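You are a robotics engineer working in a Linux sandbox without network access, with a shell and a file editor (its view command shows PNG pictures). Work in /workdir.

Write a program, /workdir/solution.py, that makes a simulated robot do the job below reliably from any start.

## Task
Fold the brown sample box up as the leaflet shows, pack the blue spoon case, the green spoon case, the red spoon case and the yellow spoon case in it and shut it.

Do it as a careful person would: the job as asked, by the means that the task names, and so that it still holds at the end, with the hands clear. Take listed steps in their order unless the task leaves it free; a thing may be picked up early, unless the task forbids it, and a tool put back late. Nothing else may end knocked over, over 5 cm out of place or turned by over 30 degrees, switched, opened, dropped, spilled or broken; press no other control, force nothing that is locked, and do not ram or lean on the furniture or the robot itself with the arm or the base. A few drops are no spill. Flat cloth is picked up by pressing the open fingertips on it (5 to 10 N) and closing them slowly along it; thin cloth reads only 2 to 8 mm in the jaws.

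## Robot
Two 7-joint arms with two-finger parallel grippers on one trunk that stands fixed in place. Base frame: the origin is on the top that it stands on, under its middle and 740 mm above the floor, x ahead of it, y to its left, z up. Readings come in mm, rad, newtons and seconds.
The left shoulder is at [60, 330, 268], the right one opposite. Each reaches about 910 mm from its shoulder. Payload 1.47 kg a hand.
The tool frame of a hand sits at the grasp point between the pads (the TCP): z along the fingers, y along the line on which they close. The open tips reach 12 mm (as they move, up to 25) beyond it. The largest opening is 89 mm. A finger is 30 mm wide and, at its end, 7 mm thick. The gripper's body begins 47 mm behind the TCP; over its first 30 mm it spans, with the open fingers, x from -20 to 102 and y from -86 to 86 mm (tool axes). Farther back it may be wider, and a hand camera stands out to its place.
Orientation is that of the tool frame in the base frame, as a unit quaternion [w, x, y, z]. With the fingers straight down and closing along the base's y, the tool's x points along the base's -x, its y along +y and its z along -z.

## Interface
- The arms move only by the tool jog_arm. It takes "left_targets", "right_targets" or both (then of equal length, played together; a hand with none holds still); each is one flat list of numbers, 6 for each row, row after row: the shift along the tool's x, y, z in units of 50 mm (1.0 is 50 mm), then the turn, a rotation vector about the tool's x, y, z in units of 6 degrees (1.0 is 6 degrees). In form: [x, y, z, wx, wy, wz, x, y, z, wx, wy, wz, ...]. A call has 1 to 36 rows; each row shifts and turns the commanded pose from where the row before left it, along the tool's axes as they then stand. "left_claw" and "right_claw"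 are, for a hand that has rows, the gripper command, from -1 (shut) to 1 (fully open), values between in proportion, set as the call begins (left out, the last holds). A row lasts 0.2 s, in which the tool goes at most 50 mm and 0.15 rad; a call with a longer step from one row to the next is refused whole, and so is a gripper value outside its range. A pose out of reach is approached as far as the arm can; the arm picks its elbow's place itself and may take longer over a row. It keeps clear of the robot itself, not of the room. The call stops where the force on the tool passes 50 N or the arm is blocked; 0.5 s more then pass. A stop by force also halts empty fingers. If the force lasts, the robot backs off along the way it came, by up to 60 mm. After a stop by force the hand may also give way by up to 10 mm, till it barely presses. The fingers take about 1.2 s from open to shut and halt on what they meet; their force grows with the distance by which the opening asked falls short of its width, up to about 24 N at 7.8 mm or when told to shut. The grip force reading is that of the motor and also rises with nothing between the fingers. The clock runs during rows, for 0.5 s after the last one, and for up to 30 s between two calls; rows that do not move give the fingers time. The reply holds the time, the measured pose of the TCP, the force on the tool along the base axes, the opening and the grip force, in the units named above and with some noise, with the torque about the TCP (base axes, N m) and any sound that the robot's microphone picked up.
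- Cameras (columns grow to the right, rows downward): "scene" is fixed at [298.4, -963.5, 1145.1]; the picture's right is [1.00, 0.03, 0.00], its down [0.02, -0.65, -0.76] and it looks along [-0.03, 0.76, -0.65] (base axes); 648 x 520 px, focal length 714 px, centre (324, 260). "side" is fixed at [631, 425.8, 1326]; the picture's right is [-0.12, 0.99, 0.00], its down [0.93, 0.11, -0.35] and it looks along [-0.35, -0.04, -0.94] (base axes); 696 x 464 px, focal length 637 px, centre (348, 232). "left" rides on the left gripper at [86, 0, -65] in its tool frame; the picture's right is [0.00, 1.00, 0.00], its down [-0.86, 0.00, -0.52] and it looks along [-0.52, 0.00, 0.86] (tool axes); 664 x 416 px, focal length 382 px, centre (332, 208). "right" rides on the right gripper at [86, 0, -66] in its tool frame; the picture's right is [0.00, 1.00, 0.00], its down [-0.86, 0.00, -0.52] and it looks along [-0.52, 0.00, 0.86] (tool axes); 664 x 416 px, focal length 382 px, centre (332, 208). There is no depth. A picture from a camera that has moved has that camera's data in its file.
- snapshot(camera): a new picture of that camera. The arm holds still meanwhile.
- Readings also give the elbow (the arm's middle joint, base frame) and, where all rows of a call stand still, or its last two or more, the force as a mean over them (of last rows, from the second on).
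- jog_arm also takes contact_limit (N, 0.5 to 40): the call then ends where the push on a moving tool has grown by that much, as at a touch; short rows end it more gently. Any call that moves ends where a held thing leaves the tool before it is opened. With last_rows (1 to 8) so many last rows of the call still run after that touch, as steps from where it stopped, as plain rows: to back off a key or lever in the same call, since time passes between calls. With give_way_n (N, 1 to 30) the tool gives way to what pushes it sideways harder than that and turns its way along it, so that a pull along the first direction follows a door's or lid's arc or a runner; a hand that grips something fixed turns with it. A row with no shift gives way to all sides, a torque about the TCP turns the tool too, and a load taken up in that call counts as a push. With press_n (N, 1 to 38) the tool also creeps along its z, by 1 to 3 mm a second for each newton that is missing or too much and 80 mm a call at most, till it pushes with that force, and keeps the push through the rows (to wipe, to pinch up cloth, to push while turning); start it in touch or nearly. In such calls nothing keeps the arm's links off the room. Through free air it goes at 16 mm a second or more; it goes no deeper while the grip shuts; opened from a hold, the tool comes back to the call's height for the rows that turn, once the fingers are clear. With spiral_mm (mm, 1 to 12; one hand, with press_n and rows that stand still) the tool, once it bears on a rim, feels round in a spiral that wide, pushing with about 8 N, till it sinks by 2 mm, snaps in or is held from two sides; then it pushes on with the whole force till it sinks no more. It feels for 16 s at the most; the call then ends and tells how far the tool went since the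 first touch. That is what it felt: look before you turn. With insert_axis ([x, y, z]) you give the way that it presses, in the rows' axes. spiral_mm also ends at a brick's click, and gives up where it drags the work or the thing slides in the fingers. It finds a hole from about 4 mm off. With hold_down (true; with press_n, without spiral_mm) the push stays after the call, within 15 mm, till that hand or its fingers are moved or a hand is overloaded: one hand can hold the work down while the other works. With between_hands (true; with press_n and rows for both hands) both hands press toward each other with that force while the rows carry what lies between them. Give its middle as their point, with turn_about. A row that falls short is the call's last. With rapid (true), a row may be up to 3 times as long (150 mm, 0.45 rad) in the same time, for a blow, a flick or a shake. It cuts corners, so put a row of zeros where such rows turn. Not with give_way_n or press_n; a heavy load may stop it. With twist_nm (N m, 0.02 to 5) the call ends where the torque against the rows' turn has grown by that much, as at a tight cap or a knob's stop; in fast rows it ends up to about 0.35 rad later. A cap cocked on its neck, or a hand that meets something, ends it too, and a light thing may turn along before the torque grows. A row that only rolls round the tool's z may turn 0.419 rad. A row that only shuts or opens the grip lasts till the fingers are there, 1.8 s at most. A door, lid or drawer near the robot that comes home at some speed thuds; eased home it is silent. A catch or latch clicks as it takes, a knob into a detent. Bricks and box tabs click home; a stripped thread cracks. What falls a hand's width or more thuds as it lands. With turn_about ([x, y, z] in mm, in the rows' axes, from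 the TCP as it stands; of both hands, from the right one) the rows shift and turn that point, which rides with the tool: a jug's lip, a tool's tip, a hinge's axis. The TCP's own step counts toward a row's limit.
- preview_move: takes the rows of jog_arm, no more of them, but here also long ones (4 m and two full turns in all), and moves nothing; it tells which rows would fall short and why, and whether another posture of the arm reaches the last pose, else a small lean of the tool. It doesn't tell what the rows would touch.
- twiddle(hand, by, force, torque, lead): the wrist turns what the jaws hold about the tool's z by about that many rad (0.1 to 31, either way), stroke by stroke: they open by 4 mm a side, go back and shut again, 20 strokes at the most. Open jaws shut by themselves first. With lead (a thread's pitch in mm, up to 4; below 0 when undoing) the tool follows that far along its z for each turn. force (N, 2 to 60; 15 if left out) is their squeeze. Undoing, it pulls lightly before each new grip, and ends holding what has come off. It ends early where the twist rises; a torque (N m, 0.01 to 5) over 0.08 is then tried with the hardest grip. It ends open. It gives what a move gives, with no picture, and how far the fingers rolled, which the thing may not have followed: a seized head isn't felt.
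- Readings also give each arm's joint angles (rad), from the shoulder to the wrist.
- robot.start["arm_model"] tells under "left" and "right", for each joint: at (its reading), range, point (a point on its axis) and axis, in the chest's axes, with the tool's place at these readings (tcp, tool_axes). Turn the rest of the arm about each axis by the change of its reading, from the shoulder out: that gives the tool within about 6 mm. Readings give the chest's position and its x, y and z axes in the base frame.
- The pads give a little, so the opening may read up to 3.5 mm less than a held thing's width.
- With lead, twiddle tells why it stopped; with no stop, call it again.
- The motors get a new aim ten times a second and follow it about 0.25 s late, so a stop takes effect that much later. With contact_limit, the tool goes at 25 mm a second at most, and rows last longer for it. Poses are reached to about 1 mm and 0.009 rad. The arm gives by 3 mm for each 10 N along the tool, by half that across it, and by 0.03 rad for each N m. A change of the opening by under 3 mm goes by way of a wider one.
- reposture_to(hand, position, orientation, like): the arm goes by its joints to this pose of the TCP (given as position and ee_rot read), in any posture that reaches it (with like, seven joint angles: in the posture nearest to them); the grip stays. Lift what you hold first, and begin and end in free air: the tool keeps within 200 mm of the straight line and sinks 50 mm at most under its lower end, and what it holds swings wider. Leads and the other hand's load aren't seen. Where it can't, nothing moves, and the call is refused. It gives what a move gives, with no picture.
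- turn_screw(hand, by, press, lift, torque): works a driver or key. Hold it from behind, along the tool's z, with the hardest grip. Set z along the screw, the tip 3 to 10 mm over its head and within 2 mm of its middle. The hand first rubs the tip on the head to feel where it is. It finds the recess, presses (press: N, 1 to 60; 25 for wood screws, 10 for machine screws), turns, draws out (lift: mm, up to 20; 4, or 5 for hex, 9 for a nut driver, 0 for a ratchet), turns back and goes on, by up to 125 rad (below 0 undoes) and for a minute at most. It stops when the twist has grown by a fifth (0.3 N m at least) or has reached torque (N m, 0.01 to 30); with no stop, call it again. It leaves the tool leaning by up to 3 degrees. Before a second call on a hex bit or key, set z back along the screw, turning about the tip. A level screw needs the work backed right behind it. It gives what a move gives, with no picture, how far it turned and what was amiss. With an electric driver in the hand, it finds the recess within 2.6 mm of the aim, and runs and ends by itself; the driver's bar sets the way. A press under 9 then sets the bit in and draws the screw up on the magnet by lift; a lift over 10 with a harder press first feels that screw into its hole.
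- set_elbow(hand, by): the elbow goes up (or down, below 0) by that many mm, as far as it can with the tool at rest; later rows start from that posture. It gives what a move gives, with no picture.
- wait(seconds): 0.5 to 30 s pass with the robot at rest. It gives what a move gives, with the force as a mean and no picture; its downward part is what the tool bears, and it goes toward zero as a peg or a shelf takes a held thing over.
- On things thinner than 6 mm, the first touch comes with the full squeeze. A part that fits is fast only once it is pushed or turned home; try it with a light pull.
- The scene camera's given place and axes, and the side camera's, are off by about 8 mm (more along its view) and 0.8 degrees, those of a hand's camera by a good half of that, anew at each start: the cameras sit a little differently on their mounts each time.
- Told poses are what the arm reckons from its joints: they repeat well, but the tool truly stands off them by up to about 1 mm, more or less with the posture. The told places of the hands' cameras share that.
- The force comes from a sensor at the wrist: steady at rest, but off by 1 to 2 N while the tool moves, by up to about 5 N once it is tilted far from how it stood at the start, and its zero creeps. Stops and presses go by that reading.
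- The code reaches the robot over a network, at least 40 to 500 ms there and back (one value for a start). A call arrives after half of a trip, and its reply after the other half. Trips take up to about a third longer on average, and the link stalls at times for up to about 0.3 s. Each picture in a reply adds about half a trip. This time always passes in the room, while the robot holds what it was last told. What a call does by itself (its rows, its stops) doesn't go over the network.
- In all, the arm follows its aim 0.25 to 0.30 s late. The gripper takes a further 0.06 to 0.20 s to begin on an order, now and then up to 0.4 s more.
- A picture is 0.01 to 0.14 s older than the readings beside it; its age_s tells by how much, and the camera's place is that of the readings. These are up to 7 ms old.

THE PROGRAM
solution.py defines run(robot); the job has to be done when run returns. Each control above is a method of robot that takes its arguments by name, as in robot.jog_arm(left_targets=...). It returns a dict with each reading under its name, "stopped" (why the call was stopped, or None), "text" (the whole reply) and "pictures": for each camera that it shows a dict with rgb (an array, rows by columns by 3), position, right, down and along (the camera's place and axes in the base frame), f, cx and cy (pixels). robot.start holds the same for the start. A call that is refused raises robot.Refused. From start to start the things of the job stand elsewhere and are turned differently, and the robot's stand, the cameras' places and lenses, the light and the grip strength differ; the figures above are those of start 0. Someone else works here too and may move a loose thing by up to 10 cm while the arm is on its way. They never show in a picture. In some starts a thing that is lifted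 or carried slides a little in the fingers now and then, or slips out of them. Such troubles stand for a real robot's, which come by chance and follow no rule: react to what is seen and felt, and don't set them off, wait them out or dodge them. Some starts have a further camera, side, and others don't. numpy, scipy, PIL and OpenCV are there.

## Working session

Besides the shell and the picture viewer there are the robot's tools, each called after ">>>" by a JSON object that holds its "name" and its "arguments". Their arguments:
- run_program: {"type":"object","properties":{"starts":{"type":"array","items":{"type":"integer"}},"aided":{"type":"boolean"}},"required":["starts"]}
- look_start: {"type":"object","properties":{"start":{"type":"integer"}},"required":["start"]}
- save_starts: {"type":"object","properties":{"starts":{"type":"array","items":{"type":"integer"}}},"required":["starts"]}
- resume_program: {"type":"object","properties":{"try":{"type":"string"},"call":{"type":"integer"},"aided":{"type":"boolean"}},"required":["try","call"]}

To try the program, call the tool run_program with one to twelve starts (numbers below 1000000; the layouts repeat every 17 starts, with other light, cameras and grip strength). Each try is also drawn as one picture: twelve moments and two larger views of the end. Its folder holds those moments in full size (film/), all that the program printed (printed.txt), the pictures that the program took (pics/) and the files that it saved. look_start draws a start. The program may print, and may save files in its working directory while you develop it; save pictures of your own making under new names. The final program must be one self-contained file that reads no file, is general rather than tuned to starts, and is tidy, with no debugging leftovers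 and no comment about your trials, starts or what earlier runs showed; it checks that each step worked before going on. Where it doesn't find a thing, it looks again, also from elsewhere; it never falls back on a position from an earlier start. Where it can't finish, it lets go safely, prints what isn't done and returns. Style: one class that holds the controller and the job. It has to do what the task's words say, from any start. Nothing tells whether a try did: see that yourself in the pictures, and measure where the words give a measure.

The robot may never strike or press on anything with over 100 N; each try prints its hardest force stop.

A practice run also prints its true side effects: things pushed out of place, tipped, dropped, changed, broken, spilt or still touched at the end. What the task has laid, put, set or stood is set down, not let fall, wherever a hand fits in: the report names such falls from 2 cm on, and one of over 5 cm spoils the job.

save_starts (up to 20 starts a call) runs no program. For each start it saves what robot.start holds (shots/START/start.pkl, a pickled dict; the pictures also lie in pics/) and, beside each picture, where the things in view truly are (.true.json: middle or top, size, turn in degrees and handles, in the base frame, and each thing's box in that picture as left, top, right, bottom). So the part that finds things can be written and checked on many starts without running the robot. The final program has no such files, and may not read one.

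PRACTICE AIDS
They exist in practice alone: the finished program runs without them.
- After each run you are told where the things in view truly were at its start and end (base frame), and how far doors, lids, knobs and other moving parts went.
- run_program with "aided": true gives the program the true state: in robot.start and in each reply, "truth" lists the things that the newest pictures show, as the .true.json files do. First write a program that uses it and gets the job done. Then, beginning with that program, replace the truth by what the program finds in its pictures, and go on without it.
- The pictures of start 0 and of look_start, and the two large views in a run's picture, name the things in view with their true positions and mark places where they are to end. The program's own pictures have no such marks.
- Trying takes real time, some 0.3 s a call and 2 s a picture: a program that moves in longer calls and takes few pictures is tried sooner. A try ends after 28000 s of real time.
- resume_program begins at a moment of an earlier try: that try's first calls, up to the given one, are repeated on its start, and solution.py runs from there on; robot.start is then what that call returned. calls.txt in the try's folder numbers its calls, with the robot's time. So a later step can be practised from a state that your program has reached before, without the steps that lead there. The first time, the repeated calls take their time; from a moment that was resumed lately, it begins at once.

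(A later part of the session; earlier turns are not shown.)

```bash
cd /workdir; cat src/d_vision.py
```

```text
    # ------------------------------------------------------------------ pictures

    def snap(self, hand):
        """A picture of a hand's camera, with what the robot hides in it marked."""
        picture = self.robot.snapshot(camera=hand)['pictures'][hand]
        shot = SimpleNamespace(
            hand=hand, rgb=np.asarray(picture['rgb']), eye=np.array(picture['position'], float), f=picture['f'],
            axes=np.column_stack([picture['right'], picture['down'], picture['along']]),
            centre=np.array([picture['cx'], picture['cy']]) - .5, warmth=None,
            balls={name: self.balls_now(name)[0] for name in HANDS})
        red, green, blue = cv2.split(cv2.blur(np.float32(shot.rgb), (3, 3)))
        dark = (np.maximum(red, blue) < 62) & (red - blue < .3 * (red + 10))
        dark = cv2.morphologyEx(np.uint8(dark), cv2.MORPH_OPEN, np.ones((7, 7)))
        rays = unit(self.rays(shot, grid(*map(range, dark.shape[::-1]))[::2, ::2])).astype(np.float32)
        column = [(shoulder * (1, 1, 0) + UP * z, FOOT_RADIUS + 4)
                  for shoulder in self.shoulder.values() for z in range(0, 300, 35)]
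        pole = [(U * x + UP * z, r) for x, z, r in ((0, 0, 52), (0, 40, 56), (45, 85, 50), (-35, 85, 50))]
        held = [(self.pose(hand)[0] + 20 * self.pose(hand)[1][:, 2], 42)] * bool(self.load[hand])
        hidden = np.zeros(rays.shape[:2], bool)
        for middle, radius in [*zip(shot.balls[OTHER[hand]], RADII + 8), *column, *pole, *held]:
            off = middle - shot.eye
            hidden |= rays @ off.astype(np.float32) > np.sqrt(max(dot(off, off) - radius ** 2, 0))
        hidden = cv2.resize(hidden.T.astype(np.uint8), dark.shape[::-1], interpolation=cv2.INTER_NEAREST)
        shot.hidden = (cv2.dilate(dark, np.ones((7, 7))) | hidden) > 0
        return shot

    def camera(self, shot, mounts=None):
        """Where a picture was taken from and the camera's axes, with the error of its mount taken out."""
        mount = (self.mounts if mounts is None else mounts)[HANDS.index(shot.hand)]
        return shot.eye + shot.axes @ mount[:3], shot.axes @ Rotation.from_rotvec(mount[3:], degrees=True).as_matrix()

    def rays(self, shot, pixels, mounts=None):
        flat = (pixels - shot.centre) / shot.f
        return np.concatenate([flat, np.ones_like(flat[..., :1])], -1) @ self.camera(shot, mounts)[1].T

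    def pixels(self, shot, points):
        eye, turn = self.camera(shot)
        local = (points - eye) @ turn
        return shot.centre + shot.f * local[..., :2] / np.maximum(local[..., 2:], 1e-3)

    def sample(self, shot, image, points):
        """An image's values where rows of points are seen; NaN outside it."""
        pixels = np.clip(self.pixels(shot, points), -9, 9999).astype(np.float32)
        return cv2.remap(image, pixels, None, cv2.INTER_LINEAR, borderValue=np.nan)

    @staticmethod
    def cast(eye, rays, height=0.0):
        """Where rays from an eye meet a level plane."""
        return eye + rays * (eye[2] - height) / np.maximum(-rays[..., 2:], .08 * norm(rays)[..., None])

    def balanced(self, shot):
        return cv2.GaussianBlur(shot.rgb.astype(np.float32) + 4, (0, 0), .7) / self.tints[shot.hand]

    def warmth(self, shot):
        """How much browner than grey each pixel is: about 0.5 on card, 0 on the table, NaN where hidden."""
        if shot.warmth is None:
            red, green, blue = np.moveaxis(self.balanced(shot), -1, 0)
            warmth = np.log(red / blue)
            share = (green - blue) / np.maximum(red - blue, 1)
            other = cv2.blur(((warmth > .3) & ((share < .25) | (warmth > 1.25))).astype(np.float32), (5, 5)) > .5
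            shot.warmth = np.where(shot.hidden | other, np.nan, np.clip(warmth, -.05, .8)).astype(np.float32)
        return shot.warmth

    def balance(self, shots):
        """Take each camera's colour cast from the grey that fills most of its pictures."""
        for hand in {shot.hand for shot in shots}:
            colours = np.concatenate([shot.rgb[::6, ::6].reshape(-1, 3) for shot in shots if shot.hand == hand]) + 4.0
            ratios = np.log(colours / colours[:, 1:2])[colours[:, 1] > 80]
            grey = np.zeros(3)
            for reach in (.25, .12, .08):
                grey = np.median(ratios[abs(ratios - grey).max(1) < reach], axis=0)
            self.tints[hand] = np.exp(grey).astype(np.float32)

    # ------------------------------------------------------------------ finding the box

    def shadow(self, eye, place, shape):
        """The corners of each panel as cast on the table from an eye."""
        corners = self.cast(eye, spread(place, np.concatenate(list(shape.values()))) - eye)[:, :2]
        return np.split(corners, np.cumsum([len(panel) for panel in shape.values()])[:-1])

    @staticmethod
    def raster(polygons, corner, size, cell):
        mask = np.zeros(size, np.uint8)
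        for polygon in polygons:
            hull = cv2.convexHull(np.int32(np.round((polygon - corner)[:, ::-1] / cell * 16)))
            cv2.fillConvexPoly(mask, hull, 1, shift=4)
        return mask

    def plan_view(self, shot, corner, size, cell):
        """A picture laid on the table: 1 for card, -1 for anything else, 0 where hidden or too far."""
        ground = grid(np.arange(size[0]) * cell + corner[0], np.arange(size[1]) * cell + corner[1], [0])[:, :, 0]
        card = np.nan_to_num(np.clip((self.sample(shot, self.warmth(shot), ground) - .2) / .08, -1, 1))
        return card * (norm(ground - shot.eye) < 2.3 * shot.eye[2])

    def search(self, shots):
        """Put the box where its outline from above covers the most card."""
        cell, size = 5.0, (260, 400)
        card = sum(self.plan_view(shot, MAP_CORNER, size, cell) for shot in shots)
        card = np.clip(card, -1, 1).astype(np.float32)
        best = 0.0
        for angle in range(0, 360, 4):
            outline = [spread((0, 0, angle), corners)[:, :2] for corners in panels(self.folds).values()]
            mask = self.raster(outline, -60 * cell, (121, 121), cell)
            score = cv2.filter2D(card, -1, mask.astype(np.float32), borderType=cv2.BORDER_CONSTANT) / mask.sum()
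            if score.max() > best:
                best = score.max()
                self.place = np.r_[MAP_CORNER[:2] + cell * np.array(np.unravel_index(score.argmax(), size)), angle]
        return best

    def scan(self, shots, states, strides=()):
        """Take the set of crease angles and, by these strides, the place whose silhouette covers the most card."""
        corner, size, cell = self.place[:2] - 450, (360, 360), 2.5
        cards = [(self.camera(shot)[0], self.plan_view(shot, corner, size, cell)) for shot in shots]
        shapes = [panels({**self.folds, **state}) for state in states]

        def score(place, state):
            return sum((card * self.raster(self.shadow(eye, place, shapes[state]), corner, size, cell)).sum()
                       for eye, card in cards) - .3 * state

        best = 0
        for stride in [*strides, 0]:
            moves = np.r_[[0 * U], np.eye(3), -np.eye(3)] * (stride, stride, stride / 3)
            for _ in range(6 * bool(stride)):
                move = max(moves, key=lambda move: score(self.place + move, best))
                self.place = self.place + move
                if not move.any():
                    break
            best = max(range(len(states)), key=lambda state: score(self.place, state))
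        self.folds = {**self.folds, **states[best]}
        return score(self.place, best)

    def contour(self, shot, reach):
        """Points of the box's silhouette, as shares of pairs of corners, and the card's edge seen near each."""
        eye = self.camera(shot)[0]
        polygons = self.shadow(eye, self.place, panels(self.folds))
        corners, pairs, first = np.concatenate(polygons), [], 0
        for polygon in polygons:
            hull = cv2.convexHull(np.float32(polygon), returnPoints=False)[:, 0] + first
            first += len(polygon)
            for a, b in zip(hull, np.roll(hull, -1)):
                count = min(int(norm(corners[b] - corners[a]) / 6), 40)
                pairs += [(a, b, (k + .5) / count) for k in range(count)]
        a, b, share = (np.array(column) for column in zip(*pairs))
        points = corners[a] + (corners[b] - corners[a]) * share[:, None]
        normals = unit(corners[b] - corners[a])[:, ::-1] * (1, -1)
        mask = self.raster(polygons, self.place[:2] - 500, (1000, 1000), 1.0)
        outer = ~np.any([mask[tuple(np.clip(np.round(points + normals * d - self.place[:2] + 500), 0, 999).astype(int).T)]
                         for d in (2, 5)], axis=0)
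        offsets = np.arange(-reach - 3, reach + 3.1, .5)
        lines = points[:, None] + normals[:, None] * offsets[:, None]
        lines = np.concatenate([lines, 0 * lines[..., :1]], -1)
        windows = np.lib.stride_tricks.sliding_window_view(self.sample(shot, self.warmth(shot), lines), 13, axis=1)
        inside, outside = windows[..., :6].mean(2), windows[..., 7:].mean(2)
        drop = np.where((inside > .16) & (outside < np.clip(inside / 2, .1, .3)), inside - outside, 0)
        found = np.argmax(drop * np.exp(-(offsets[6:-6] / reach) ** 2 * (.7 if reach > 6 else .1)), axis=1)
        rows = np.arange(len(points))
        shown = outer & (norm(points - eye[:2]) < 1.9 * eye[2]) & np.isfinite(drop + inside + outside)[:, len(offsets) // 2 - 6]
        good = shown & (drop[rows, found] > .12) & np.isfinite(inside + outside)[rows, np.minimum(found + 2, drop.shape[1] - 1)]
        return SimpleNamespace(a=a[good], b=b[good], share=share[good, None], normals=normals[good], shown=shown.sum(),
                               pixels=self.pixels(shot, lines[rows, found + 6])[good],
                               close=(abs(offsets[found + 6])[good] < 2.6).sum())

    def fit(self, shots, creases=(), reaches=(12, 6, 4), calibrate=False, slack=20.0, doubt=0.0):
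        """Fit the box's place, some creases and, if asked, the cameras' mounts; gives the share of outline that fits."""
        spreads = np.r_[slack, slack, .4 * slack, np.full(len(creases), 8.0), np.tile([3, 3, 7, .35, .35, .35], 2 * calibrate)]
        prior = np.r_[self.place, [self.folds.get(name, 0.0) for name in creases], np.zeros(12 * calibrate)]
        values = np.r_[prior[:3 + len(creases)], self.mounts.ravel()[:12 * calibrate]]

        def unpack(x):
            return (x[:3], {**self.folds, **dict(zip(creases, x[3:]))}, x[-12:].reshape(2, 6) if calibrate else self.mounts)

        def misses(x):
            place, folds, mounts = unpack(x)
            corners, parts = spread(place, np.concatenate(list(panels(folds).values()))), []
            for shot, seen in zip(shots, contours):
                eye = self.camera(shot, mounts)[0]
                model = self.cast(eye, corners[seen.a] * (1 - seen.share) + corners[seen.b] * seen.share - eye)
                miss = model - self.cast(eye, self.rays(shot, seen.pixels, mounts))
                parts.append(dot(miss[:, :2], seen.normals) * np.minimum(1, 350 / norm(model - eye)))
            miss = np.concatenate(parts) / scale
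            return np.r_[np.sign(miss) * np.sqrt(np.log1p(miss ** 2)), 2 * (x - prior) / spreads]

        for reach in reaches:
            contours, scale = [self.contour(shot, reach) for shot in shots], reach / 4
            values = least_squares(misses, values, x_scale=spreads, max_nfev=12).x
            self.place, self.folds, self.mounts = unpack(values)
        contours = [self.contour(shot, 4) for shot in shots]
        return (sum(seen.close for seen in contours) + doubt * 15) / (sum(seen.shown for seen in contours) + 15)

    # ------------------------------------------------------------------ finding the cases

    def sight_case(self, shot, colour, strength=1.0):
        """How well a picture shows a case, a dark outline round its colour and a pale spoon, and where."""
        def slopes(image):
            return np.dstack([cv2.Sobel(np.float32(image), cv2.CV_32F, *order) / 8 for order in ((1, 0), (0, 1))])

        def match(image, template):
            return cv2.filter2D(image, -1, np.float32(template), borderType=cv2.BORDER_CONSTANT)

        hue, saturation, value = np.moveaxis(cv2.cvtColor(self.balanced(shot) / 255, cv2.COLOR_RGB2HSV), -1, 0)
        low, high, vivid = HUES[colour]
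        tinge = np.clip(1.5 * saturation / (vivid * strength) - .5, 0, 1) * ((hue - low) % 360 < high - low) * (value > .09)
        labels, _ = ndimage.label(cv2.dilate(np.uint8(cv2.blur(tinge, (3, 3)) > .6), np.ones((9, 9))))
        eye, best, steps = self.camera(shot)[0], (0.0, None), np.arange(-80.0, 81)
        for label in np.argsort(-np.bincount(labels.ravel())[1:])[:4] + 1:
            points = self.cast(eye, self.rays(shot, np.argwhere(labels == label)[:, ::-1]), 13.0)
            middle, extent = (points.min(0) + points.max(0)) / 2, np.ptp(points, axis=0).max()
            if not 25 < extent < 170 or norm(middle - eye) > 1.7 * eye[2] or self.support(middle) < 0:
                continue
            plane = middle + grid(steps, steps, [0])[:, :, 0]
            seen = np.nan_to_num(self.sample(shot, tinge, plane))
            edge = np.nan_to_num(slopes(-np.log(self.sample(shot, value * (1 - saturation) + .06, plane))))
            edge /= norm(edge)[..., None] + .04
            for angle in range(0, 180, 3):
                corners = spread((*middle[:2], angle), CASE_CORNERS)
                whole, spoon = (self.raster([self.cast(eye, points - eye, 13.0)[:, :2]], middle[:2] - 55, (111, 111), 1.0)
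                                for points in (corners, middle + (corners - middle) * (.3, .2, 0) + 6 * UP))
                outline = slopes(cv2.GaussianBlur(np.float32(whole), (0, 0), .8))
                score = sum(match(edge[..., k], outline[..., k]) for k in (0, 1)) / norm(outline).sum()
                score *= np.clip(5 * match(seen, whole / whole.sum() - .5 * spoon / spoon.sum()), 0, 1)
                if score.max() > best[0]:
                    best = score.max(), np.r_[plane[np.unravel_index(score.argmax(), score.shape)][:2], angle]
        return best

    def spot_cases(self, shots, colours):
        """Note where these cases are and give those that were seen; in its known place a case may be pale with glare."""
        seen = set()
        for colour in colours:
            for strength in (1.0, .35)[:1 + (colour in self.cases)]:
                score, place = max((self.sight_case(shot, colour, strength) for shot in shots), key=lambda s: s[0])
                known = score > .15 and colour in self.cases and abs(wrap(place - self.cases[colour], 180)).max() < 7
                if known or score * strength > .42:
                    self.cases[colour] = place
                    seen.add(colour)
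                    break
        return seen

    # ------------------------------------------------------------------ mapping the room

    def depth(self, first, second):
        """Points on the edges that two pictures of one camera, a step apart, both show."""
        (eye, turn), (other_eye, other_turn) = self.camera(first), self.camera(second)
        across = unit(other_eye - eye)
        common = axes(turn[:, 2] - across * dot(turn[:, 2], across), across)
        size = first.hidden.shape[::-1] if abs(dot(across, turn[:, 0])) > .7 else first.hidden.shape
        lens, level_lens = (np.array([[first.f, 0, x], [0, first.f, y], [0, 0, 1]])
                            for x, y in (first.centre, np.divide(size, 2)))
        warps = [level_lens @ common.T @ own @ np.linalg.inv(lens) for own in (turn, other_turn)]
        greys = [cv2.warpPerspective(cv2.GaussianBlur(cv2.cvtColor(shot.rgb, cv2.COLOR_RGB2GRAY), (0, 0), .9), warp, size,
                                     borderMode=cv2.BORDER_REPLICATE) for shot, warp in zip((first, second), warps)]
        matcher = cv2.StereoSGBM_create(0, 160, 7, P1=200, P2=800, disp12MaxDiff=1, preFilterCap=63,
                                        uniquenessRatio=25, speckleWindowSize=60, speckleRange=1)
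        shifts = matcher.compute(*(np.pad(grey, ((0, 0), (160, 0)), 'edge') for grey in greys))[:, 160:] / 16
        slope_x, slope_y = (abs(cv2.Sobel(greys[0], cv2.CV_32F, *order)) / 8 for order in ((1, 0), (0, 1)))
        hidden, other_hidden = (cv2.warpPerspective(np.uint8(shot.hidden), warp, size, borderValue=1)
                                for shot, warp in zip((first, second), warps))
        rows, columns = np.nonzero((shifts > 20) & (slope_x > 2.2) & (slope_x > .6 * slope_y) & (hidden == 0))
        matched = np.int32(columns - shifts[rows, columns])
        keep = (matched > 6) & (other_hidden[rows, np.maximum(matched, 0)] == 0)
        rows, columns = rows[keep], columns[keep]
        rays = np.c_[columns, rows, np.ones(len(rows))] @ np.linalg.inv(level_lens).T @ common.T
        points = eye + rays * (first.f * norm(other_eye - eye) / shifts[rows, columns])[:, None]
        return points[(points[:, 2] > -12) & (norm(points - eye) < 700)]

    def robot_parts(self):
        """Points that fill the pole between the arms, its foot and its bracket."""
        points = grid(np.arange(-80, 81, CELL), np.arange(-50, 51, CELL), np.arange(0, 450, CELL)).reshape(-1, 3)
        x, y, z = points.T
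        return points[(np.hypot(x, y) < np.where(z < 70, 50, 25)) | ((abs(y) < 35) & (z > 60) & (z < 110))]

    def chart(self, points, inside):
        """Make the fields of distance from things and from where a wall might stand."""
        def distances(solids):
            cells = np.round((solids - MAP_CORNER) / CELL).astype(int)
            empty = np.ones(MAP_SHAPE, bool)
            empty[tuple(cells[np.all((cells >= 0) & (cells < MAP_SHAPE), axis=1)].T)] = False
            return ndimage.distance_transform_edt(empty, CELL)

        self.inside = np.concatenate([self.inside, inside])
        walls = ConvexHull(self.inside[:, :2]).equations
        ground = MAP_CORNER[:2] + CELL * grid(*map(range, MAP_SHAPE[:2]))
        within = -(ground @ walls[:, :2].T + walls[:, 2]).max(-1)
        self.things = points
        self.field = np.minimum(distances(np.concatenate([points, self.robot_parts()])), within[..., None])
        self.ground = np.minimum(cKDTree(points[:, :2]).query(ground)[0], np.maximum(within, 28 + within / 10))

    @staticmethod
    def discs(middles, radii):
        return (np.asarray(middles)[:, None] + heading(np.arange(0, 360, 15)) * np.reshape(radii, (-1, 1, 1))).reshape(-1, 3)

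    def table_edges(self, points):
        """Long lines at the table's height with the robot and the box on one side: half-planes, and points on them."""
        stands = np.array([self.place, *self.shoulder.values(), *self.cases.values()])[:, :2]
        cells = np.unique(np.round(points[:, :2] / 6), axis=0) * 6
        lines, ends = [], []
        for _ in range(8):
            normals = heading(np.arange(0, 180, .5))[:, :2]
            votes = np.array([np.histogram(cells @ normal, 800, (-1600, 1600))[0] for normal in normals])
            votes = ndimage.convolve1d(votes, [1, 2, 1], axis=1)
            turn, step = np.unravel_index(votes.argmax(), votes.shape)
            normal, offset = normals[turn], step * 4.0 - 1598
            on = abs(cells @ normal - offset) < 9
            along = normal[::-1] * (1, -1)
            marks = 20 * np.unique(np.round(cells[on] @ along / 20))
            cells = cells[~on]
            unbroken = marks[:-7][marks[7:] - marks[:-7] == 140]
            sides = np.sign(offset - stands @ normal)
            if len(unbroken) and np.ptp(marks) >= 260 and abs(sides.sum()) == len(sides):
                lines.append(np.r_[-normal, offset] * sides[0])
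                ends += [np.r_[normal * offset + along * mark, 0] for mark in (unbroken[0], unbroken[-1] + 140)]
        return np.reshape(lines, (-1, 3)), np.reshape(ends, (-1, 3))

    def map_room(self, triples):
        """Sort what the stereo pictures show into the robot, the box, the table's edges and other things."""
        clouds = []
        for middle, *others in triples:
            points = np.concatenate([self.depth(middle, other) for other in others])
            off = np.min([(norm(points[:, None] - balls) - RADII).min(1) for balls in middle.balls.values()], axis=0)
            clouds.append(points[off > 25])
        points = np.concatenate(clouds)
        points = points[self.off_robot(points) > 12]
        corner, size = self.place[:2] - 500, (500, 500)
        outline = [spread(self.place, corners)[:, :2] for corners in panels(self.folds).values()]
        on_box = cv2.dilate(self.raster(outline, corner, size, 2.0), np.ones((9, 9)))
        points = points[on_box[tuple(np.clip((points[:, :2] - corner) / 2, 0, 499).astype(int).T)] == 0]
        cells, index, counts = np.unique(np.round(points / 6), axis=0, return_inverse=True, return_counts=True)
        points = np.stack([np.bincount(index.ravel(), column) for column in points.T], -1) / counts[:, None]
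        crowd = np.array([counts[near].sum() for near in cKDTree(points).query_ball_point(points, 18)])
        extent = cKDTree(points).query_ball_point(points, 40, return_length=True)
        tall = (points[:, 2] > 9) & (crowd > 60) & (extent > 25)
        alone = cKDTree(np.r_[points[tall, :2], [[0, 0]]]).query(points[:, :2])[0] > 14
        self.table, ends = self.table_edges(points[alone & (points[:, 2] < 9)])
        things = points[tall | ~alone & (crowd > 60) & (abs(points[:, 2] - 8) < 12)]
        things = things[(self.support(things) > 12) | (things[:, 2] > 20)]
        things[:, 2] = np.maximum(things[:, 2], 0)
        tree = cKDTree(things[:, :2])
        _, groups = connected_components(tree.sparse_distance_matrix(tree, 15))
        things = things[np.isin(groups, groups[self.off_robot(things) > np.where(things[:, 2] > 30, 75, 130)])]
        unseen = things[things[:, 2] > 100, None] + UP * np.arange(20, 360, 20)[:, None]
        work = np.r_[spread(self.place, edges(self.folds)), np.reshape(list(self.cases.values()), (-1, 3))]
        self.chart(np.r_[things, unseen.reshape(-1, 3)], np.r_[things, ends, self.discs(work, 150)])

    def support(self, points):
        """How far points lie inside the table's edges."""
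        return (points[..., :2] @ self.table[:, :2].T + self.table[:, 2]).min(-1, initial=999)

    # ------------------------------------------------------------------ looking round

    def lookouts(self, hand, targets):
        """Free poses to look down from, and which of the targets each shows."""
        spots = grid(np.arange(0, 520, 50), np.arange(-700, 701, 50), [LOOKOUT]).reshape(-1, 3)
        turns = np.array([axes(-UP, heading(angle)) for angle in range(0, 360, 30)])
        points, turns = np.repeat(spots, len(turns), 0), np.tile(turns, (len(spots), 1, 1))
        free = np.min([self.room(hand, points + turns @ step, turns) for step in (0 * U, *STEREO_STEPS)], axis=0) > 10
        points, turns = points[free], turns[free]
        eyes = points + turns @ CAMERA_PLACE
        sight = targets - eyes[:, None]
        local = sight @ (turns @ CAMERA_AXES)
        right, down = np.moveaxis(local[..., :2] / np.maximum(local[..., 2:], 1), -1, 0)
        shown = (abs(right) < .72) & (down > -.42) & (down < np.where(abs(right) < .25, .08, .4))
        for foot in (*self.shoulder.values(), 0 * U):
            flat, off = sight[..., :2], foot[:2] - eyes[:, None, :2]
            nearest = flat * np.clip(dot(off, flat) / np.maximum(dot(flat, flat), 1), 0, 1)[..., None]
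            shown &= norm(nearest - off) > FOOT_RADIUS
        return list(zip(points, turns)), shown

    def views(self, targets, hands=HANDS, again=.1):
        """Go to one lookout after the other, each the best for what is least seen yet; yields the hand."""
        options = [(hand, pose, shown) for hand in hands for pose, shown in zip(*self.lookouts(hand, targets))]
        weights = np.ones((len(options), len(targets)))
        shown = np.array([option[2] for option in options]).reshape(weights.shape)
        sides = np.array([option[1][1][:, 0] for option in options])
        for _ in range(min(len(options), 16)):
            far = np.array([norm(pose[0] - self.aim[hand][0]) for hand, pose, _ in options])
            best = int(np.argmax((weights * shown).sum(1) * (1 - far / 4000)))
            hand, pose, seen = options[best]
            gain = (weights[best] * seen).mean()
            alike = (1 + sides @ sides[best]) / 2
            weights[:, seen] *= (again + (1 - again) * again * (1 - alike))[:, None]
            try:
                self.travel({hand: pose})
            except Trouble:
                weights[best] = 0
                continue
            yield hand, gain

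    def stereo(self, hand):
        """Three pictures of a hand's camera: from where it is and from a step along each of its picture's axes."""
        start, shots = self.aim[hand], [self.snap(hand)]
        for step in STEREO_STEPS:
            self.jog({hand: [moved(start, start[1] @ step)]}, rest=1)
            shots.append(self.snap(hand))
        return shots
```

```bash
cd /workdir; cat dev/w.py mk.py build.sh dev/p5.py dev/p4.py dev/p1.py dev/ed.py
```

```text
import base64, pickle, sys, time, zlib, traceback
np.set_printoptions(precision=1, suppress=True, linewidth=250)
SH={'left front ear':'LFE','right front ear':'RFE','left back ear':'LBE','right back ear':'RBE','left side':'LS','right side':'RS','front wall':'FW','wall top':'WT','inner wall':'IW','back wall':'BW','lid':'LID','lid flap':'FL','left lid wing':'LW','right lid wing':'RW','flap':'FL','left wing':'LW','right wing':'RW'}
LOG=open('log.txt','w')
def log(*a): print(*a,file=LOG,flush=True)
class Spy:
    def __init__(s,r): s.r=r; s.start=r.start; s.Refused=r.Refused; s.n=0; s.job=None; s.T={}; s.t=0
    def __getattr__(s,name):
        f=getattr(s.r,name)
        def call(**k):
            fr=sys._getframe(1); st=[]
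            while fr and fr.f_code.co_name!='run':
                if fr.f_code.co_name not in('jog','go','nudge','<listcomp>','<genexpr>','attempt','follow','views'): st.append(fr.f_code.co_name)
                fr=fr.f_back
            s.n+=1
            try: o=f(**k)
            except s.Refused as e: log(s.n,'REFUSED',e); s.n-=1; raise
            j=s.job; w='/'.join(list(dict.fromkeys(st[::-1]))[-3:])
            if name=='preview_move': log(s.n,'PREVIEW',o['text']); return o
            if name=='snapshot':
                for t in o.get('truth',[]): s.T[t['name']]=t
                s.seen={t['name'] for t in o.get('truth',[])}
                log(s.n,'snap',k['camera'],w)
            else:
                s.t=o['time_s']; pl=j.place if j.place is not None and 'survey' not in st else np.zeros(3); out=[]
                for h in HANDS:
                    mv=k.get('hand')==h or any(k.get(h+'_targets',[])) or h+'_claw' in k; F=(np.array(o[h+'_ft_force'])-j.zero[h])@yaw(pl[2])
                    if mv: out.append('%s %s F%s g%.1f'%(h[0].upper(),(np.array(o[h+'_position'])-pl*(1,1,0))@yaw(pl[2]),F,o[h+'_finger_gap']))
                    elif norm(F)>4: out.append('%s F%s'%(h[0],F))
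                snd=[l for l in o['text'].splitlines() if 'sound' in l.lower() or 'heard' in l.lower() or 'micro' in l.lower()]
                log(s.n,'%.0fs'%s.t,name[:3],w,*out,o['stopped'] or '',*snd)
            return o
        return call
class Dev(Job):
    def truth(s):
        T=s.robot.T; b=T.get('brown sample box')
        if not b: return ''
        tp=np.array([*b['centre'][:2],b['yaw']-90]); e=s.place-tp; e[2]=wrap(e[2],180); e=np.r_[(e*(1,1,0))@yaw(s.place[2])[:,:2],e[2]]
        return 'ERR %s tilt %s '%(e,b['tilt'])+' '.join(f"{SH[n[17:]]}={t['now']:.0f}" for n,t in T.items() if 'now' in t and n[17:] in SH and abs(t['now'])>.5)
    def fit(s,*a,**k):
        r=Job.fit(s,*a,**k); log('  FIT %.2f'%r,s.place,' '.join('%s=%.0f'%(SH.get(n,n),v) for n,v in s.folds.items() if abs(v)>.5 and n in SH)); t=s.truth()
        if t: log('  TRU',t)
        return r
    def sight_case(s,shot,c,*a):
        r=Job.sight_case(s,shot,c,*a); s.sc[c]=max(s.sc.get(c,0),r[0]); return r
    def spot_cases(s,shots,colours,*a,**k):
        s.sc={}
        r=Job.spot_cases(s,shots,colours,*a,**k)
        for c in colours:
            t=s.robot.T.get(c+' spoon case'); si=[]
            log('  CASE',c,s.cases.get(c) if c in r else None,'%.2f'%s.sc.get(c,0),'true',t and (t['centre'],t['yaw'],t['tilt']))
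        return r
    def plan_move(s,steps,*a):
        t=time.time(); o=Job.plan_move(s,steps,*a); log('  MOVE',steps[0][0],o.hand,o.pose[0],o.pose[1][:,0],o.leg[0],'->',o.leg[-1],len(o.leg),'cost %.0f'%o.cost,'%.0fs'%(time.time()-t)); return o
    def travel(s,*a,**k):
        try: return Job.travel(s,*a,**k)
        except NoWay as e: log('  NOWAY',e); raise
    def attempt(s,steps):
        d={k:v for k,v in s.__dict__.items() if k not in('robot','field','ground','last','survey','go')}
        pickle.dump(d,open('state%d.pkl'%s.robot.n,'wb')); log('== STEP',steps[0][0],'call',s.robot.n,'try',s.tries[steps[0][0]],'t %.0f'%s.robot.t,'real %.0f'%(time.time()-T0))
        if steps[0][0]==STOP: raise KeyboardInterrupt
        try: return Job.attempt(s,steps)
        except Trouble as e:
            log('!! TROUBLE',steps[0][0],e)
            if 'short' in str(e) or 'stopped' in str(e):
                log('   TEXT',' | '.join(l for l in s.last['text'].split('\n') if not l.startswith(('left_','right_','chest','time'))))
                for h in HANDS: log('   ARM',h,s.pose(h)[0],'x',s.pose(h)[1][:,0],'q',(s.joints(h)*10).round()/10,'el',np.array(s.last[h+'_elbow']),'model el',s.posture(h,*stack([s.pose(h)]))[0][3][0])
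            if ONCE: exec(ONCE,{**globals(),'j':s,'r':s.robot}); raise KeyboardInterrupt
            raise
T0=time.time()
def run(robot):
    r=Spy(robot)
    if RESUME:
        j=Dev.__new__(Dev); j.__dict__.update(pickle.loads(zlib.decompress(base64.b64decode(RESUME)))); j.robot=r; j.__dict__.setdefault('barred',[]); j.__dict__.setdefault('clicks',0); j.__dict__.setdefault('daring',0); j.__dict__.setdefault('vacant',[]); j.last=robot.start; r.n=CALL
        if 'left_position' not in j.last or True: r.job=j; j.last=r.wait(seconds=.5)
        j.chart(j.things,np.zeros((0,3))); j.survey=lambda:None
        for h in HANDS:
            if norm(j.aim[h][0]-j.pose(h)[0])>15: j.aim[h]=j.pose(h); log('AIM RESET',h)
    else: j=Dev(r)
    r.job=j
    try: exec(PATCH,{**globals(),'j':j,'r':r}); j.run()
    except KeyboardInterrupt: print('stopped')
    except Exception: print(traceback.format_exc()[-1500:]); log(traceback.format_exc())
    log('END t %.0f'%r.t,'real %.0f'%(time.time()-T0))
"""mk.py [stop=NAME] [from=RUN:CALL] [patch=CODE]: build solution.py with the dev wrapper"""
import sys,subprocess,base64,zlib
a=dict(x.split('=',1) for x in sys.argv[1:])
res,call='',0
if a.get('patch','').endswith('.py'): a['patch']=open(a['patch']).read()
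if a.get('once','').endswith('.py'): a['once']=open(a['once']).read()
if 'from' in a:
    run,call=a['from'].split(':'); res=base64.b64encode(zlib.compress(open(f'runs/{run}/state{call}.pkl','rb').read())).decode()
open('/tmp/opt.py','w').write(f"\n\nSTOP={a.get('stop')!r}\nCALL={call}\nPATCH={a.get('patch','')!r}\nONCE={a.get('once','')!r}\nRESUME={res!r}\n")
subprocess.run(['./build.sh','/tmp/opt.py','dev/w.py'])
#!/bin/bash
cat src/a_head.py src/b_util.py src/b_init.py src/c_motion.py src/d_vision.py src/e_plan.py src/f_ops.py src/g_job.py ${@:-src/h_run.py} > solution.py
from p1 import *
import faulthandler, resource
faulthandler.dump_traceback_later(60,exit=True)
run,call=sys.argv[1].split(':'); j=Job.__new__(Job); j.__dict__.update(pickle.load(open(f'runs/{run}/state{call}.pkl','rb')))
j.chart(j.things,np.zeros((0,3))); steps=j.steps(); name,st,act=steps[0]
t=time.time(); M,O=j.leeway(name,st(name),j.place[None],99); print(M.max(),time.time()-t)
p=j.plan_move(steps); print(p.leg,time.time()-t,resource.getrusage(0).ru_maxrss/1e3)
from p1 import *
for a in sys.argv[1:]:
    run,call=a.split(':'); j=Job.__new__(Job); j.__dict__.update(pickle.load(open(f'runs/{run}/state{call}.pkl','rb'))); j.daring=0; j.vacant=[]; j.tries=Counter()
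    j.table=j.table[np.minimum(abs(j.table[:,0]),abs(j.table[:,1]))<.1] if '13' in run else j.table
    j.chart(j.things,np.zeros((0,3))); simulate(j,a)
from v3 import *
def job(n):
    j=Job.__new__(Job); j.__dict__.update(pickle.load(open(f'sv/job{n}.pkl','rb'))); j.done=set(); j.packed=[]; j.goal=None; j.barred=[]; j.daring=0; j.vacant=[]
    j.cases={c:np.r_[j.T[c+' spoon case']['centre'][:2],j.T[c+' spoon case']['yaw']] for c in HUES}
    return j
def finish(j,name,way):
    j.done.add(name)
    if 'side' in name: j.folds[name]=82; j.folds[name[:-4]+'front ear']=j.folds[name[:-4]+'back ear']=-33
    elif name=='front wall': j.folds.update(ROLLED)
    elif name in HUES: j.packed.append(way.slot); j.vacant.append(j.cases[name])
    elif name=='back wall': j.folds.update({'back wall':40,'lid':2})
    else: j.folds[name]=72 if name=='flap' else 83
def simulate(j,n,im=None):
    log=[]; t0=time.time(); k=.42
    def px(p): return np.int32(np.c_[(900-p[:,1])*k,(770-p[:,0])*k])
    for it in range(60):
      try:
        steps=j.steps()
        if not steps: break
        if not j.done: steps=j.opening(steps)
        name,st,act=steps[0]
        if name in HUES and not j.grasps(name):
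            ok=[s for s,g,t in itertools.product(j.vacant,j.grasps(name,CASE_LENGTH),(90,-90)) if j.can_grasp(g.hand,placed(s+UP*t,g.held),CASE_LENGTH)]
            if not ok: raise Trouble('unreachable '+name)
            j.cases[name]=ok[0]; log.append('DRAW')
        M,O=j.leeway(name,st(name),j.place[None],99); m=M.max(0); o=[O[M[:,0].argmax()]] if O else []
        if m[0]>0: finish(j,name,o[0][0]); j.daring=0; log.append('%s%s%.0f'%(''.join(w[0] for w in name.split()).upper(),o[0][1][0],m[0]))
        else:
            p=j.plan_move(steps); leg=p.leg if j.done else p.leg[:8]; j.place=leg[-1]; log.append('>%s%d(%.0f,%.0f,%.0f)'%(p.hand[0],len(leg),*leg[-1][:2],wrap(leg[-1][2])))
            if im is not None:
                cv2.polylines(im,[px(leg)],False,(0,0,0),2)
                for c in panels(j.folds).values(): cv2.polylines(im,[px(spread(j.place,c[:len(c)//2]))],True,[(255,0,0),(0,150,0),(0,0,255),(0,0,0)][len(j.done)//4])
      except Trouble as e:
        log.append('!!'+name); j.tries[name]+=1; j.daring=min(10,j.daring+5*isinstance(e,NoPlace))
        if j.tries[name]>4: break
    print(n,' '.join(log),'%.0fs'%(time.time()-t0),flush=True)
if __name__=='__main__':
  ims=[]
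  for n in map(int,sys.argv[1:]):
    j=job(n); im=mapim(j).copy(); simulate(j,n,im); cv2.putText(im,str(n),(5,25),0,1,(0,0,0),2); ims.append(im)
  for i in range(0,len(ims),6): save(f'v/plan{sys.argv[1]}_{i//6}.png',ims[i:i+6])
p='/workdir/src/'
def sub(f,*pairs):
    s=open(p+f).read()
    for a,b in pairs:
        assert s.count(a)==1,(f,s.count(a),a); s=s.replace(a,b)
    open(p+f,'w').write(s)
```

```bash
cd /workdir; cat dev/ears.py; python dev/ears.py $(ls runs | grep -E '^(070|071)_start') 2>&1 | cut -c1-200; grep -h -A1 'snap.*confirm' runs/071_start*/log.txt | grep FIT | awk '{print int($2*20)/20}' | sort -n | uniq -c
```

```text
import re,sys,glob
for f in sys.argv[1:]:
    step=None; last=None; out=[]
    for l in open(f'runs/{f}/log.txt'):
        if l.startswith('== STEP'): step=l[8:l.index(' call')]
        if l.startswith('  TRU'):
            d=dict(re.findall(r'([A-Z]+)=(-?\d+)',l)); v=(d.get('LBE'),d.get('RBE'))+((d.get('BW'),d.get('LID')) if step=='back wall' else ())
            if v!=last and v[0] and v[1] and int(v[0])>40 and int(v[1])>40 and (last is None or len(v)!=len(last) or max(abs(int(a or 0)-int(b or 0)) for a,b in zip(v,last))>1): out.append(f"{step}:{'/'.join(str(x) for x in v)}"); last=v
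    print(f,' | '.join(out[:14]))
070_start20 right back ear:92/92 | front wall:84/92 | front wall:82/91 | front wall:80/91 | front wall:80/89 | front wall:80/87 | front wall:80/85 | front wall:80/83
070_start21 right back ear:79/92
070_start23 right back ear:90/91 | front wall:84/90
070_start26 right back ear:91/91 | front wall:91/84 | front wall:90/82
070_start29 right back ear:80/90 | front wall:80/86
070_start30 right back ear:77/92 | front wall:77/82 | back wall:77/82/None/None | back wall:78/82/2/30 | back wall:78/82/2/34 | back wall:78/82/2/30 | back wall:78/82/2/34
070_start31 right back ear:92/90 | front wall:92/85 | front wall:87/85 | front wall:84/85 | front wall:82/85
070_start32 right back ear:91/92 | front wall:91/86 | front wall:90/83 | front wall:87/83 | front wall:84/83 | front wall:82/83
071_start18 right back ear:91/92 | front wall:86/92 | back wall:85/91/None/None | back wall:91/92/39/1 | lid:91/92
071_start20 right back ear:91/93 | front wall:83/93 | front wall:81/93 | red:80/86 | back wall:80/86/None/None | lid:80/86 | lid:89/90
071_start21 right back ear:82/92 | back wall:82/82/None/None | back wall:91/92/40/1 | back wall:91/92/42/1 | lid:91/92
071_start22 right back ear:90/89 | front wall:86/89 | front wall:83/89 | green:83/86 | back wall:83/86/None/None | back wall:90/89/None/None | lid:90/89
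071_start24 right back ear:91/92 | front wall:86/92 | front wall:84/91 | green:84/88 | back wall:84/88/None/None | back wall:90/92/None/None | lid:90/92 | lid:90/90
071_start27 
071_start28 right back ear:85/91
071_start29 right back ear:80/90 | front wall:80/86 | red:80/84 | back wall:80/84/None/None | back wall:91/90/None/None | lid:91/90 | lid:89/89
071_start32 right back ear:88/93 | front wall:88/86 | green:84/86 | yellow:84/82 | back wall:84/82/None/None | lid:84/82 | lid:90/90
071_start33 right back ear:91/90 | front wall:86/90 | green:84/90 | red:84/85 | back wall:84/85/None/None | back wall:90/90/37/None | lid:90/90
      1 0.25
      1 0.5
      1 0.7
      4 0.8
     11 0.85
     30 0.9
    154 0.95
    110 1
```

```bash
cd /workdir; cat > dev/fears.py <<'E'
import re,sys,glob
for f in sys.argv[1:]:
    step=None; out={}; 
    for l in open(f'runs/{f}/log.txt'):
        if l.startswith('== STEP'): step=l[8:l.index(' call')]
        if l.startswith('  TRU') and step and ('ear' in step or step=='front wall'):
            d=dict(re.findall(r'([A-Z]+)=(-?\d+)',l))
            if int(d.get('FW',0))<10: out[step]=' '.join(d.get(k,'-') for k in ('LFE','RFE','LS','RS'))
    print(f,' | '.join(f'{"".join(w[0] for w in k.split())}: {v}' for k,v in out.items()))
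E
python dev/fears.py $(ls runs | grep -E '^(066|067|068|069|070|071)_start') 2>&1 | cut -c1-200; grep -h -B1 -A1 -E 'FIT 0\.[2-8]' runs/071_start*/log.txt | grep -A2 'confirm' | cut -c1-150 | grep -v '^--' | awk 'NR%3!=0' | paste - - | cut -c1-140
```

```text
066_start0 lfe: 81 -34 79 82 | lbe: 81 -33 73 82 | rfe: 81 81 73 81 | rbe: 81 81 73 74 | fw: 80 66 79 81
066_start12 lfe: 80 -12 72 76 | lbe: 80 -12 72 76
066_start13 lfe: 82 -13 80 76 | lbe: 81 -13 73 76 | rfe: 81 80 73 72 | rbe: 81 80 73 74 | fw: 81 80 80 76
066_start2 lfe: 79 -10 76 76 | lbe: 79 -10 74 76 | rfe: 79 80 74 72 | rbe: 79 80 74 73 | fw: 79 80 74 76
066_start4 lfe: 81 -31 81 81 | lbe: 81 -30 76 81 | rfe: 81 82 76 80 | rbe: 81 82 76 74 | fw: 81 82 79 74
066_start8 lfe: 81 -24 80 79 | lbe: 81 -24 73 79 | rfe: 81 82 73 79 | rbe: 81 82 73 72 | fw: 81 82 73 76
067_start4 
068_start1 
069_start1 
070_start20 lfe: 84 -29 68 80 | lbe: 84 -29 72 80 | rfe: 84 82 72 80 | rbe: 84 82 72 74 | fw: 84 82 77 80
070_start21 lfe: 82 -33 81 81 | lbe: 82 -33 76 81 | rfe: 82 82 81 80 | rbe: 74 82 82 76 | fw: 74 82 82 81
070_start23 lfe: 82 -34 80 81 | lbe: 82 -34 73 80 | rfe: 82 80 73 80 | rbe: 82 80 73 75 | fw: 81 80 76 81
070_start26 lfe: 81 -23 80 78 | lbe: 81 -22 73 78 | rfe: 81 79 79 77 | rbe: 81 79 79 74 | fw: 81 79 79 77
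070_start29 lfe: 83 -33 80 82 | lbe: 83 -32 74 81 | rfe: 83 84 79 81 | rbe: 83 84 79 75 | fw: 83 84 79 77
070_start30 lfe: 82 -32 81 81 | lbe: 82 -32 74 81 | rfe: 82 82 79 81 | rbe: 73 82 81 74 | fw: 73 81 81 77
070_start31 lfe: 80 -33 71 79 | lbe: 80 -33 72 79 | rfe: 80 79 72 74 | rbe: 80 79 72 75 | fw: 80 79 71 77
070_start32 lfe: 84 -34 80 82 | lbe: 84 -34 73 82 | rfe: 84 82 73 81 | rbe: 74 81 80 74 | fw: 74 81 80 77
071_start18 lfe: 82 -34 80 82 | lbe: 82 -35 73 82 | rfe: 82 82 73 81 | rbe: 82 82 73 74 | fw: 82 82 76 74
071_start20 lfe: 80 -31 79 81 | lbe: 80 -31 74 81 | rfe: 80 82 74 81 | rbe: 80 82 74 73 | fw: 80 82 77 81
071_start21 lfe: 82 -34 81 81 | lbe: 82 -34 77 81 | rfe: 82 83 83 80 | rbe: 75 83 83 76 | fw: 75 83 83 81
071_start22 lfe: 81 -34 80 81 | lbe: 81 -34 74 80 | rfe: 81 82 74 80 | rbe: 81 82 74 76 | fw: 81 82 77 81
071_start24 lfe: 85 -34 80 81 | lbe: 85 -34 74 81 | rfe: 85 82 74 81 | rbe: 85 82 74 75 | fw: 84 82 77 82
071_start27 
071_start28 lfe: 80 -24 73 79 | lbe: 80 -24 74 79 | rfe: 80 90 81 78 | rbe: 74 90 81 73 | fw: 74 90 81 73
071_start29 lfe: 82 -10 71 76 | lbe: 82 -10 72 76 | rfe: 81 82 77 72 | rbe: 75 81 77 74 | fw: 75 81 77 76
071_start32 lfe: 83 -32 79 81 | lbe: 83 -31 74 81 | rfe: 83 82 80 80 | rbe: 82 82 79 73 | fw: 82 82 79 78
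071_start33 lfe: 80 -31 80 81 | lbe: 80 -32 74 81 | rfe: 80 82 74 81 | rbe: 80 82 73 74 | fw: 80 82 77 80
572 snap right confirm/look/snap	  FIT 0.81 [324.8 140.8  84.4] LS=90 LFE=90 LBE=90 RS=90 RFE=90 RBE=90 FW=90 WT=90 IW=90 LW=93 RW=91 FL=71 
234 snap right confirm/look/snap	  FIT 0.87 [264.5 -85.2  57.9] RS=84 RFE=80 RBE=-35 LS=72 LFE=80 LBE=90
637 snap right confirm/look/snap	  FIT 0.89 [310.9 -90.3  88.8] RS=90 RFE=90 RBE=90 LS=90 LFE=90 LBE=90 FW=90 WT=90 IW=90 LW=94 RW=94 FL=66 
363 snap right confirm/look/snap	  FIT 0.89 [125.6 -94.2 145.2] RS=90 RFE=90 RBE=90 LS=90 LFE=90 LBE=90 FW=90 WT=90 IW=90
671 snap right confirm/look/snap	  FIT 0.86 [277.4  43.3  94.5] RS=90 RFE=90 RBE=90 LS=90 LFE=90 LBE=90 FW=90 WT=90 IW=90 LW=95 RW=96 FL=79 
696 snap right confirm/look/snap	  FIT 0.89 [277.7  46.5  94.7] RS=90 RFE=90 RBE=90 LS=90 LFE=90 LBE=90 FW=90 WT=90 IW=90 LW=99 RW=100 FL=79
200 snap left confirm/look/snap	  FIT 0.88 [318.9  -8.4   7.6] RS=81 RFE=-34 RBE=-34 LS=75 LFE=80 LBE=90
528 snap left confirm/look/snap	  FIT 0.89 [ 259.6 -236.3  -80.5] RS=90 RFE=90 RBE=90 LS=90 LFE=90 LBE=90 FW=90 WT=90 IW=90 LW=92 RW=92 FL=7
603 snap right confirm/look/snap	  FIT 0.87 [ 309.7 -339.6 -100.3] RS=90 RFE=90 RBE=90 LS=90 LFE=90 LBE=90 FW=90 WT=90 IW=90 LW=92 RW=96 FL=
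208 snap left confirm/look/snap	  FIT 0.70 [302.6 -13.6  94.8] LS=74 LFE=80 LBE=90 RS=86 RFE=-22 RBE=-21
303 snap right confirm/look/snap	  FIT 0.83 [316.4 -17.7  97.4] LS=82 LFE=80 LBE=90 RS=79 RFE=80 RBE=90 FW=52 WT=50 IW=58
310 snap left confirm/look/snap	  FIT 0.54 [317.3 -17.   97.2] LS=84 LFE=80 LBE=90 RS=79 RFE=80 RBE=90 FW=52 WT=49 IW=60
333 snap right confirm/look/snap	  FIT 0.28 [250.7 175.2 -19.8] LW=93 LS=73 LFE=80 LBE=90 RS=77 RFE=-11 RBE=-7
424 snap right confirm/look/snap	  FIT 0.86 [298.7 220.6 -77.2] LW=92 LS=75 LFE=80 LBE=90 RS=75 RFE=80 RBE=90
131 snap right confirm/look/snap	  FIT 0.85 [220.  217.4 124.2] LW=99
258 snap right confirm/look/snap	  FIT 0.81 [242.3 165.4  -7.6] LW=92 LS=76 LFE=80 LBE=-26 RS=83 RFE=-31 RBE=-32
271 snap right confirm/look/snap	  FIT 0.83 [243.  165.9  -7.5] LW=93 LS=73 LFE=80 LBE=90 RS=87 RFE=-33 RBE=-30
274 snap right confirm/look/snap	  FIT 0.89 [ 320.4 -200.7  -84.7] RS=84 RFE=80 RBE=90 LS=79 LFE=80 LBE=90
```

```bash
cd /workdir; grep -n 'STEP right front ear' runs/071_start28/log.txt; awk '/STEP right front ear/{f=1} f{print; n++} n>32{exit}' runs/071_start28/log.txt | cut -c1-170
```

```text
241:== STEP right front ear call 194 try 0 t 323 real 578
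== STEP right front ear call 194 try 0 t 323 real 578
195 325s rep tuck_ear/begin/travel L [ 231.3 -159.2  170.5] F[0.2 0.9 0.1] g0.0 
196 327s rep tuck_ear/begin/travel R [-39.7 -50.2 124.7] F[-0.1  0.1  0.1] g0.0 
197 328s jog tuck_ear/begin/travel L [ 229.2 -159.   234.7] F[ 0.1  0.6 -0.6] g0.0 
198 330s rep tuck_ear/begin/travel L [ 71.4 133.2 234.8] F[ 0.2  0.3 -0.7] g0.0 
199 332s jog tuck_ear/begin/travel L [ 71.  132.8 125.1] F[-0.1  0.6 -0.1] g0.0 
200 snap left confirm/look/snap
201 snap right confirm/look/snap
  FIT 0.97 [303.5 -14.7  94.3] LS=74 LFE=80 LBE=90 RS=79 RFE=-25 RBE=-21
  TRU ERR [0.3 0.5 0.3] tilt 0 LFE=80 LS=74 RFE=-24 LBE=91 RBE=-25 RS=79
202 334s jog tuck_ear/press/descend R [-39.  -50.  124.7] F[-0.2  0.   0.4] g0.0 
203 339s jog tuck_ear/press/descend R [-39.2 -48.9  34.5] F[-0.1  0.1  0.1] g0.0 
204 341s jog tuck_ear/press R [-38.7 -48.9  28.6] F[0.  0.6 0.7] g0.0 
205 342s jog tuck_ear/press/bear R [-38.6 -49.4  27.4] F[-1.   2.1  7.2] g0.0 
206 344s jog tuck_ear/press/bear R [-38.4 -49.7  27. ] F[-2.3  5.2 14.7] g0.0 
207 345s jog tuck_ear/press/bear R [-38.3 -50.1  26.8] F[-2.6  6.1 17.5] g0.0 
208 snap left confirm/look/snap
  FIT 0.70 [302.6 -13.6  94.8] LS=74 LFE=80 LBE=90 RS=86 RFE=-22 RBE=-21
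  TRU ERR [ 0.4 11.4 -0.2] tilt 0 LFE=80 LS=86 RFE=-24 LBE=87 RBE=-25 RS=79
209 346s jog tuck_ear/descend L [ 70.8 132.  125. ] F[-0.1  0.3 -0.3] g0.0 r F[-2.3  5.4 16.8] 
210 351s jog tuck_ear/descend L [ 70.7 132.2  39.8] F[ 0.3 -0.   0.4] g0.0 r F[-1.5  4.4 16.1] 
211 355s jog tuck_ear L [33.  65.  40.5] F[ 2.5 -4.3  1.1] g0.0 r F[-1.7  3.8 15.6] 
212 357s jog tuck_ear L [90.4 60.8 40.4] F[ 0.1 -0.1  0.2] g0.0 r F[-1.9  3.8 15.3] 
213 358s jog tuck_ear/settle/let_go L [90.6 61.1 50.1] F[ 0.2 -0.1  0. ] g0.0 R [-42.9 -50.8  28.8] F[-0.1  0.3 -0.3] g0.0 
214 359s jog settle/let_go/rise L [ 90.6  61.1 125.2] F[0.1 0.1 0.6] g0.0 R [-43.2 -51.4 126.1] F[ 0.2  0.1 -0.2] g0.0 
215 snap left settle/look/snap
216 snap right settle/look/snap
  FIT 0.81 [314.1 -14.2  95.4] LS=81 LFE=80 LBE=90 RS=80 RFE=80 RBE=-20
  TRU ERR [ 0.8  0.8 -0.6] tilt 0 LFE=80 LS=81 RFE=90 LBE=85 RBE=-25 RS=78
== STEP right back ear call 216 try 0 t 359 real 636
217 362s jog tuck_ear/begin/travel R [-42.1 -39.2 190.4] F[-0.2  0.4 -0.2] g0.0 
218 363s rep tuck_ear/begin/travel R [-107.4   45.5  190.3] F[ 0.1 -0.1 -0.3] g0.0 
219 365s rep tuck_ear/begin/travel R [-70.7 133.2 190.5] F[ 0.2 -0.  -0.3] g0.0 
```

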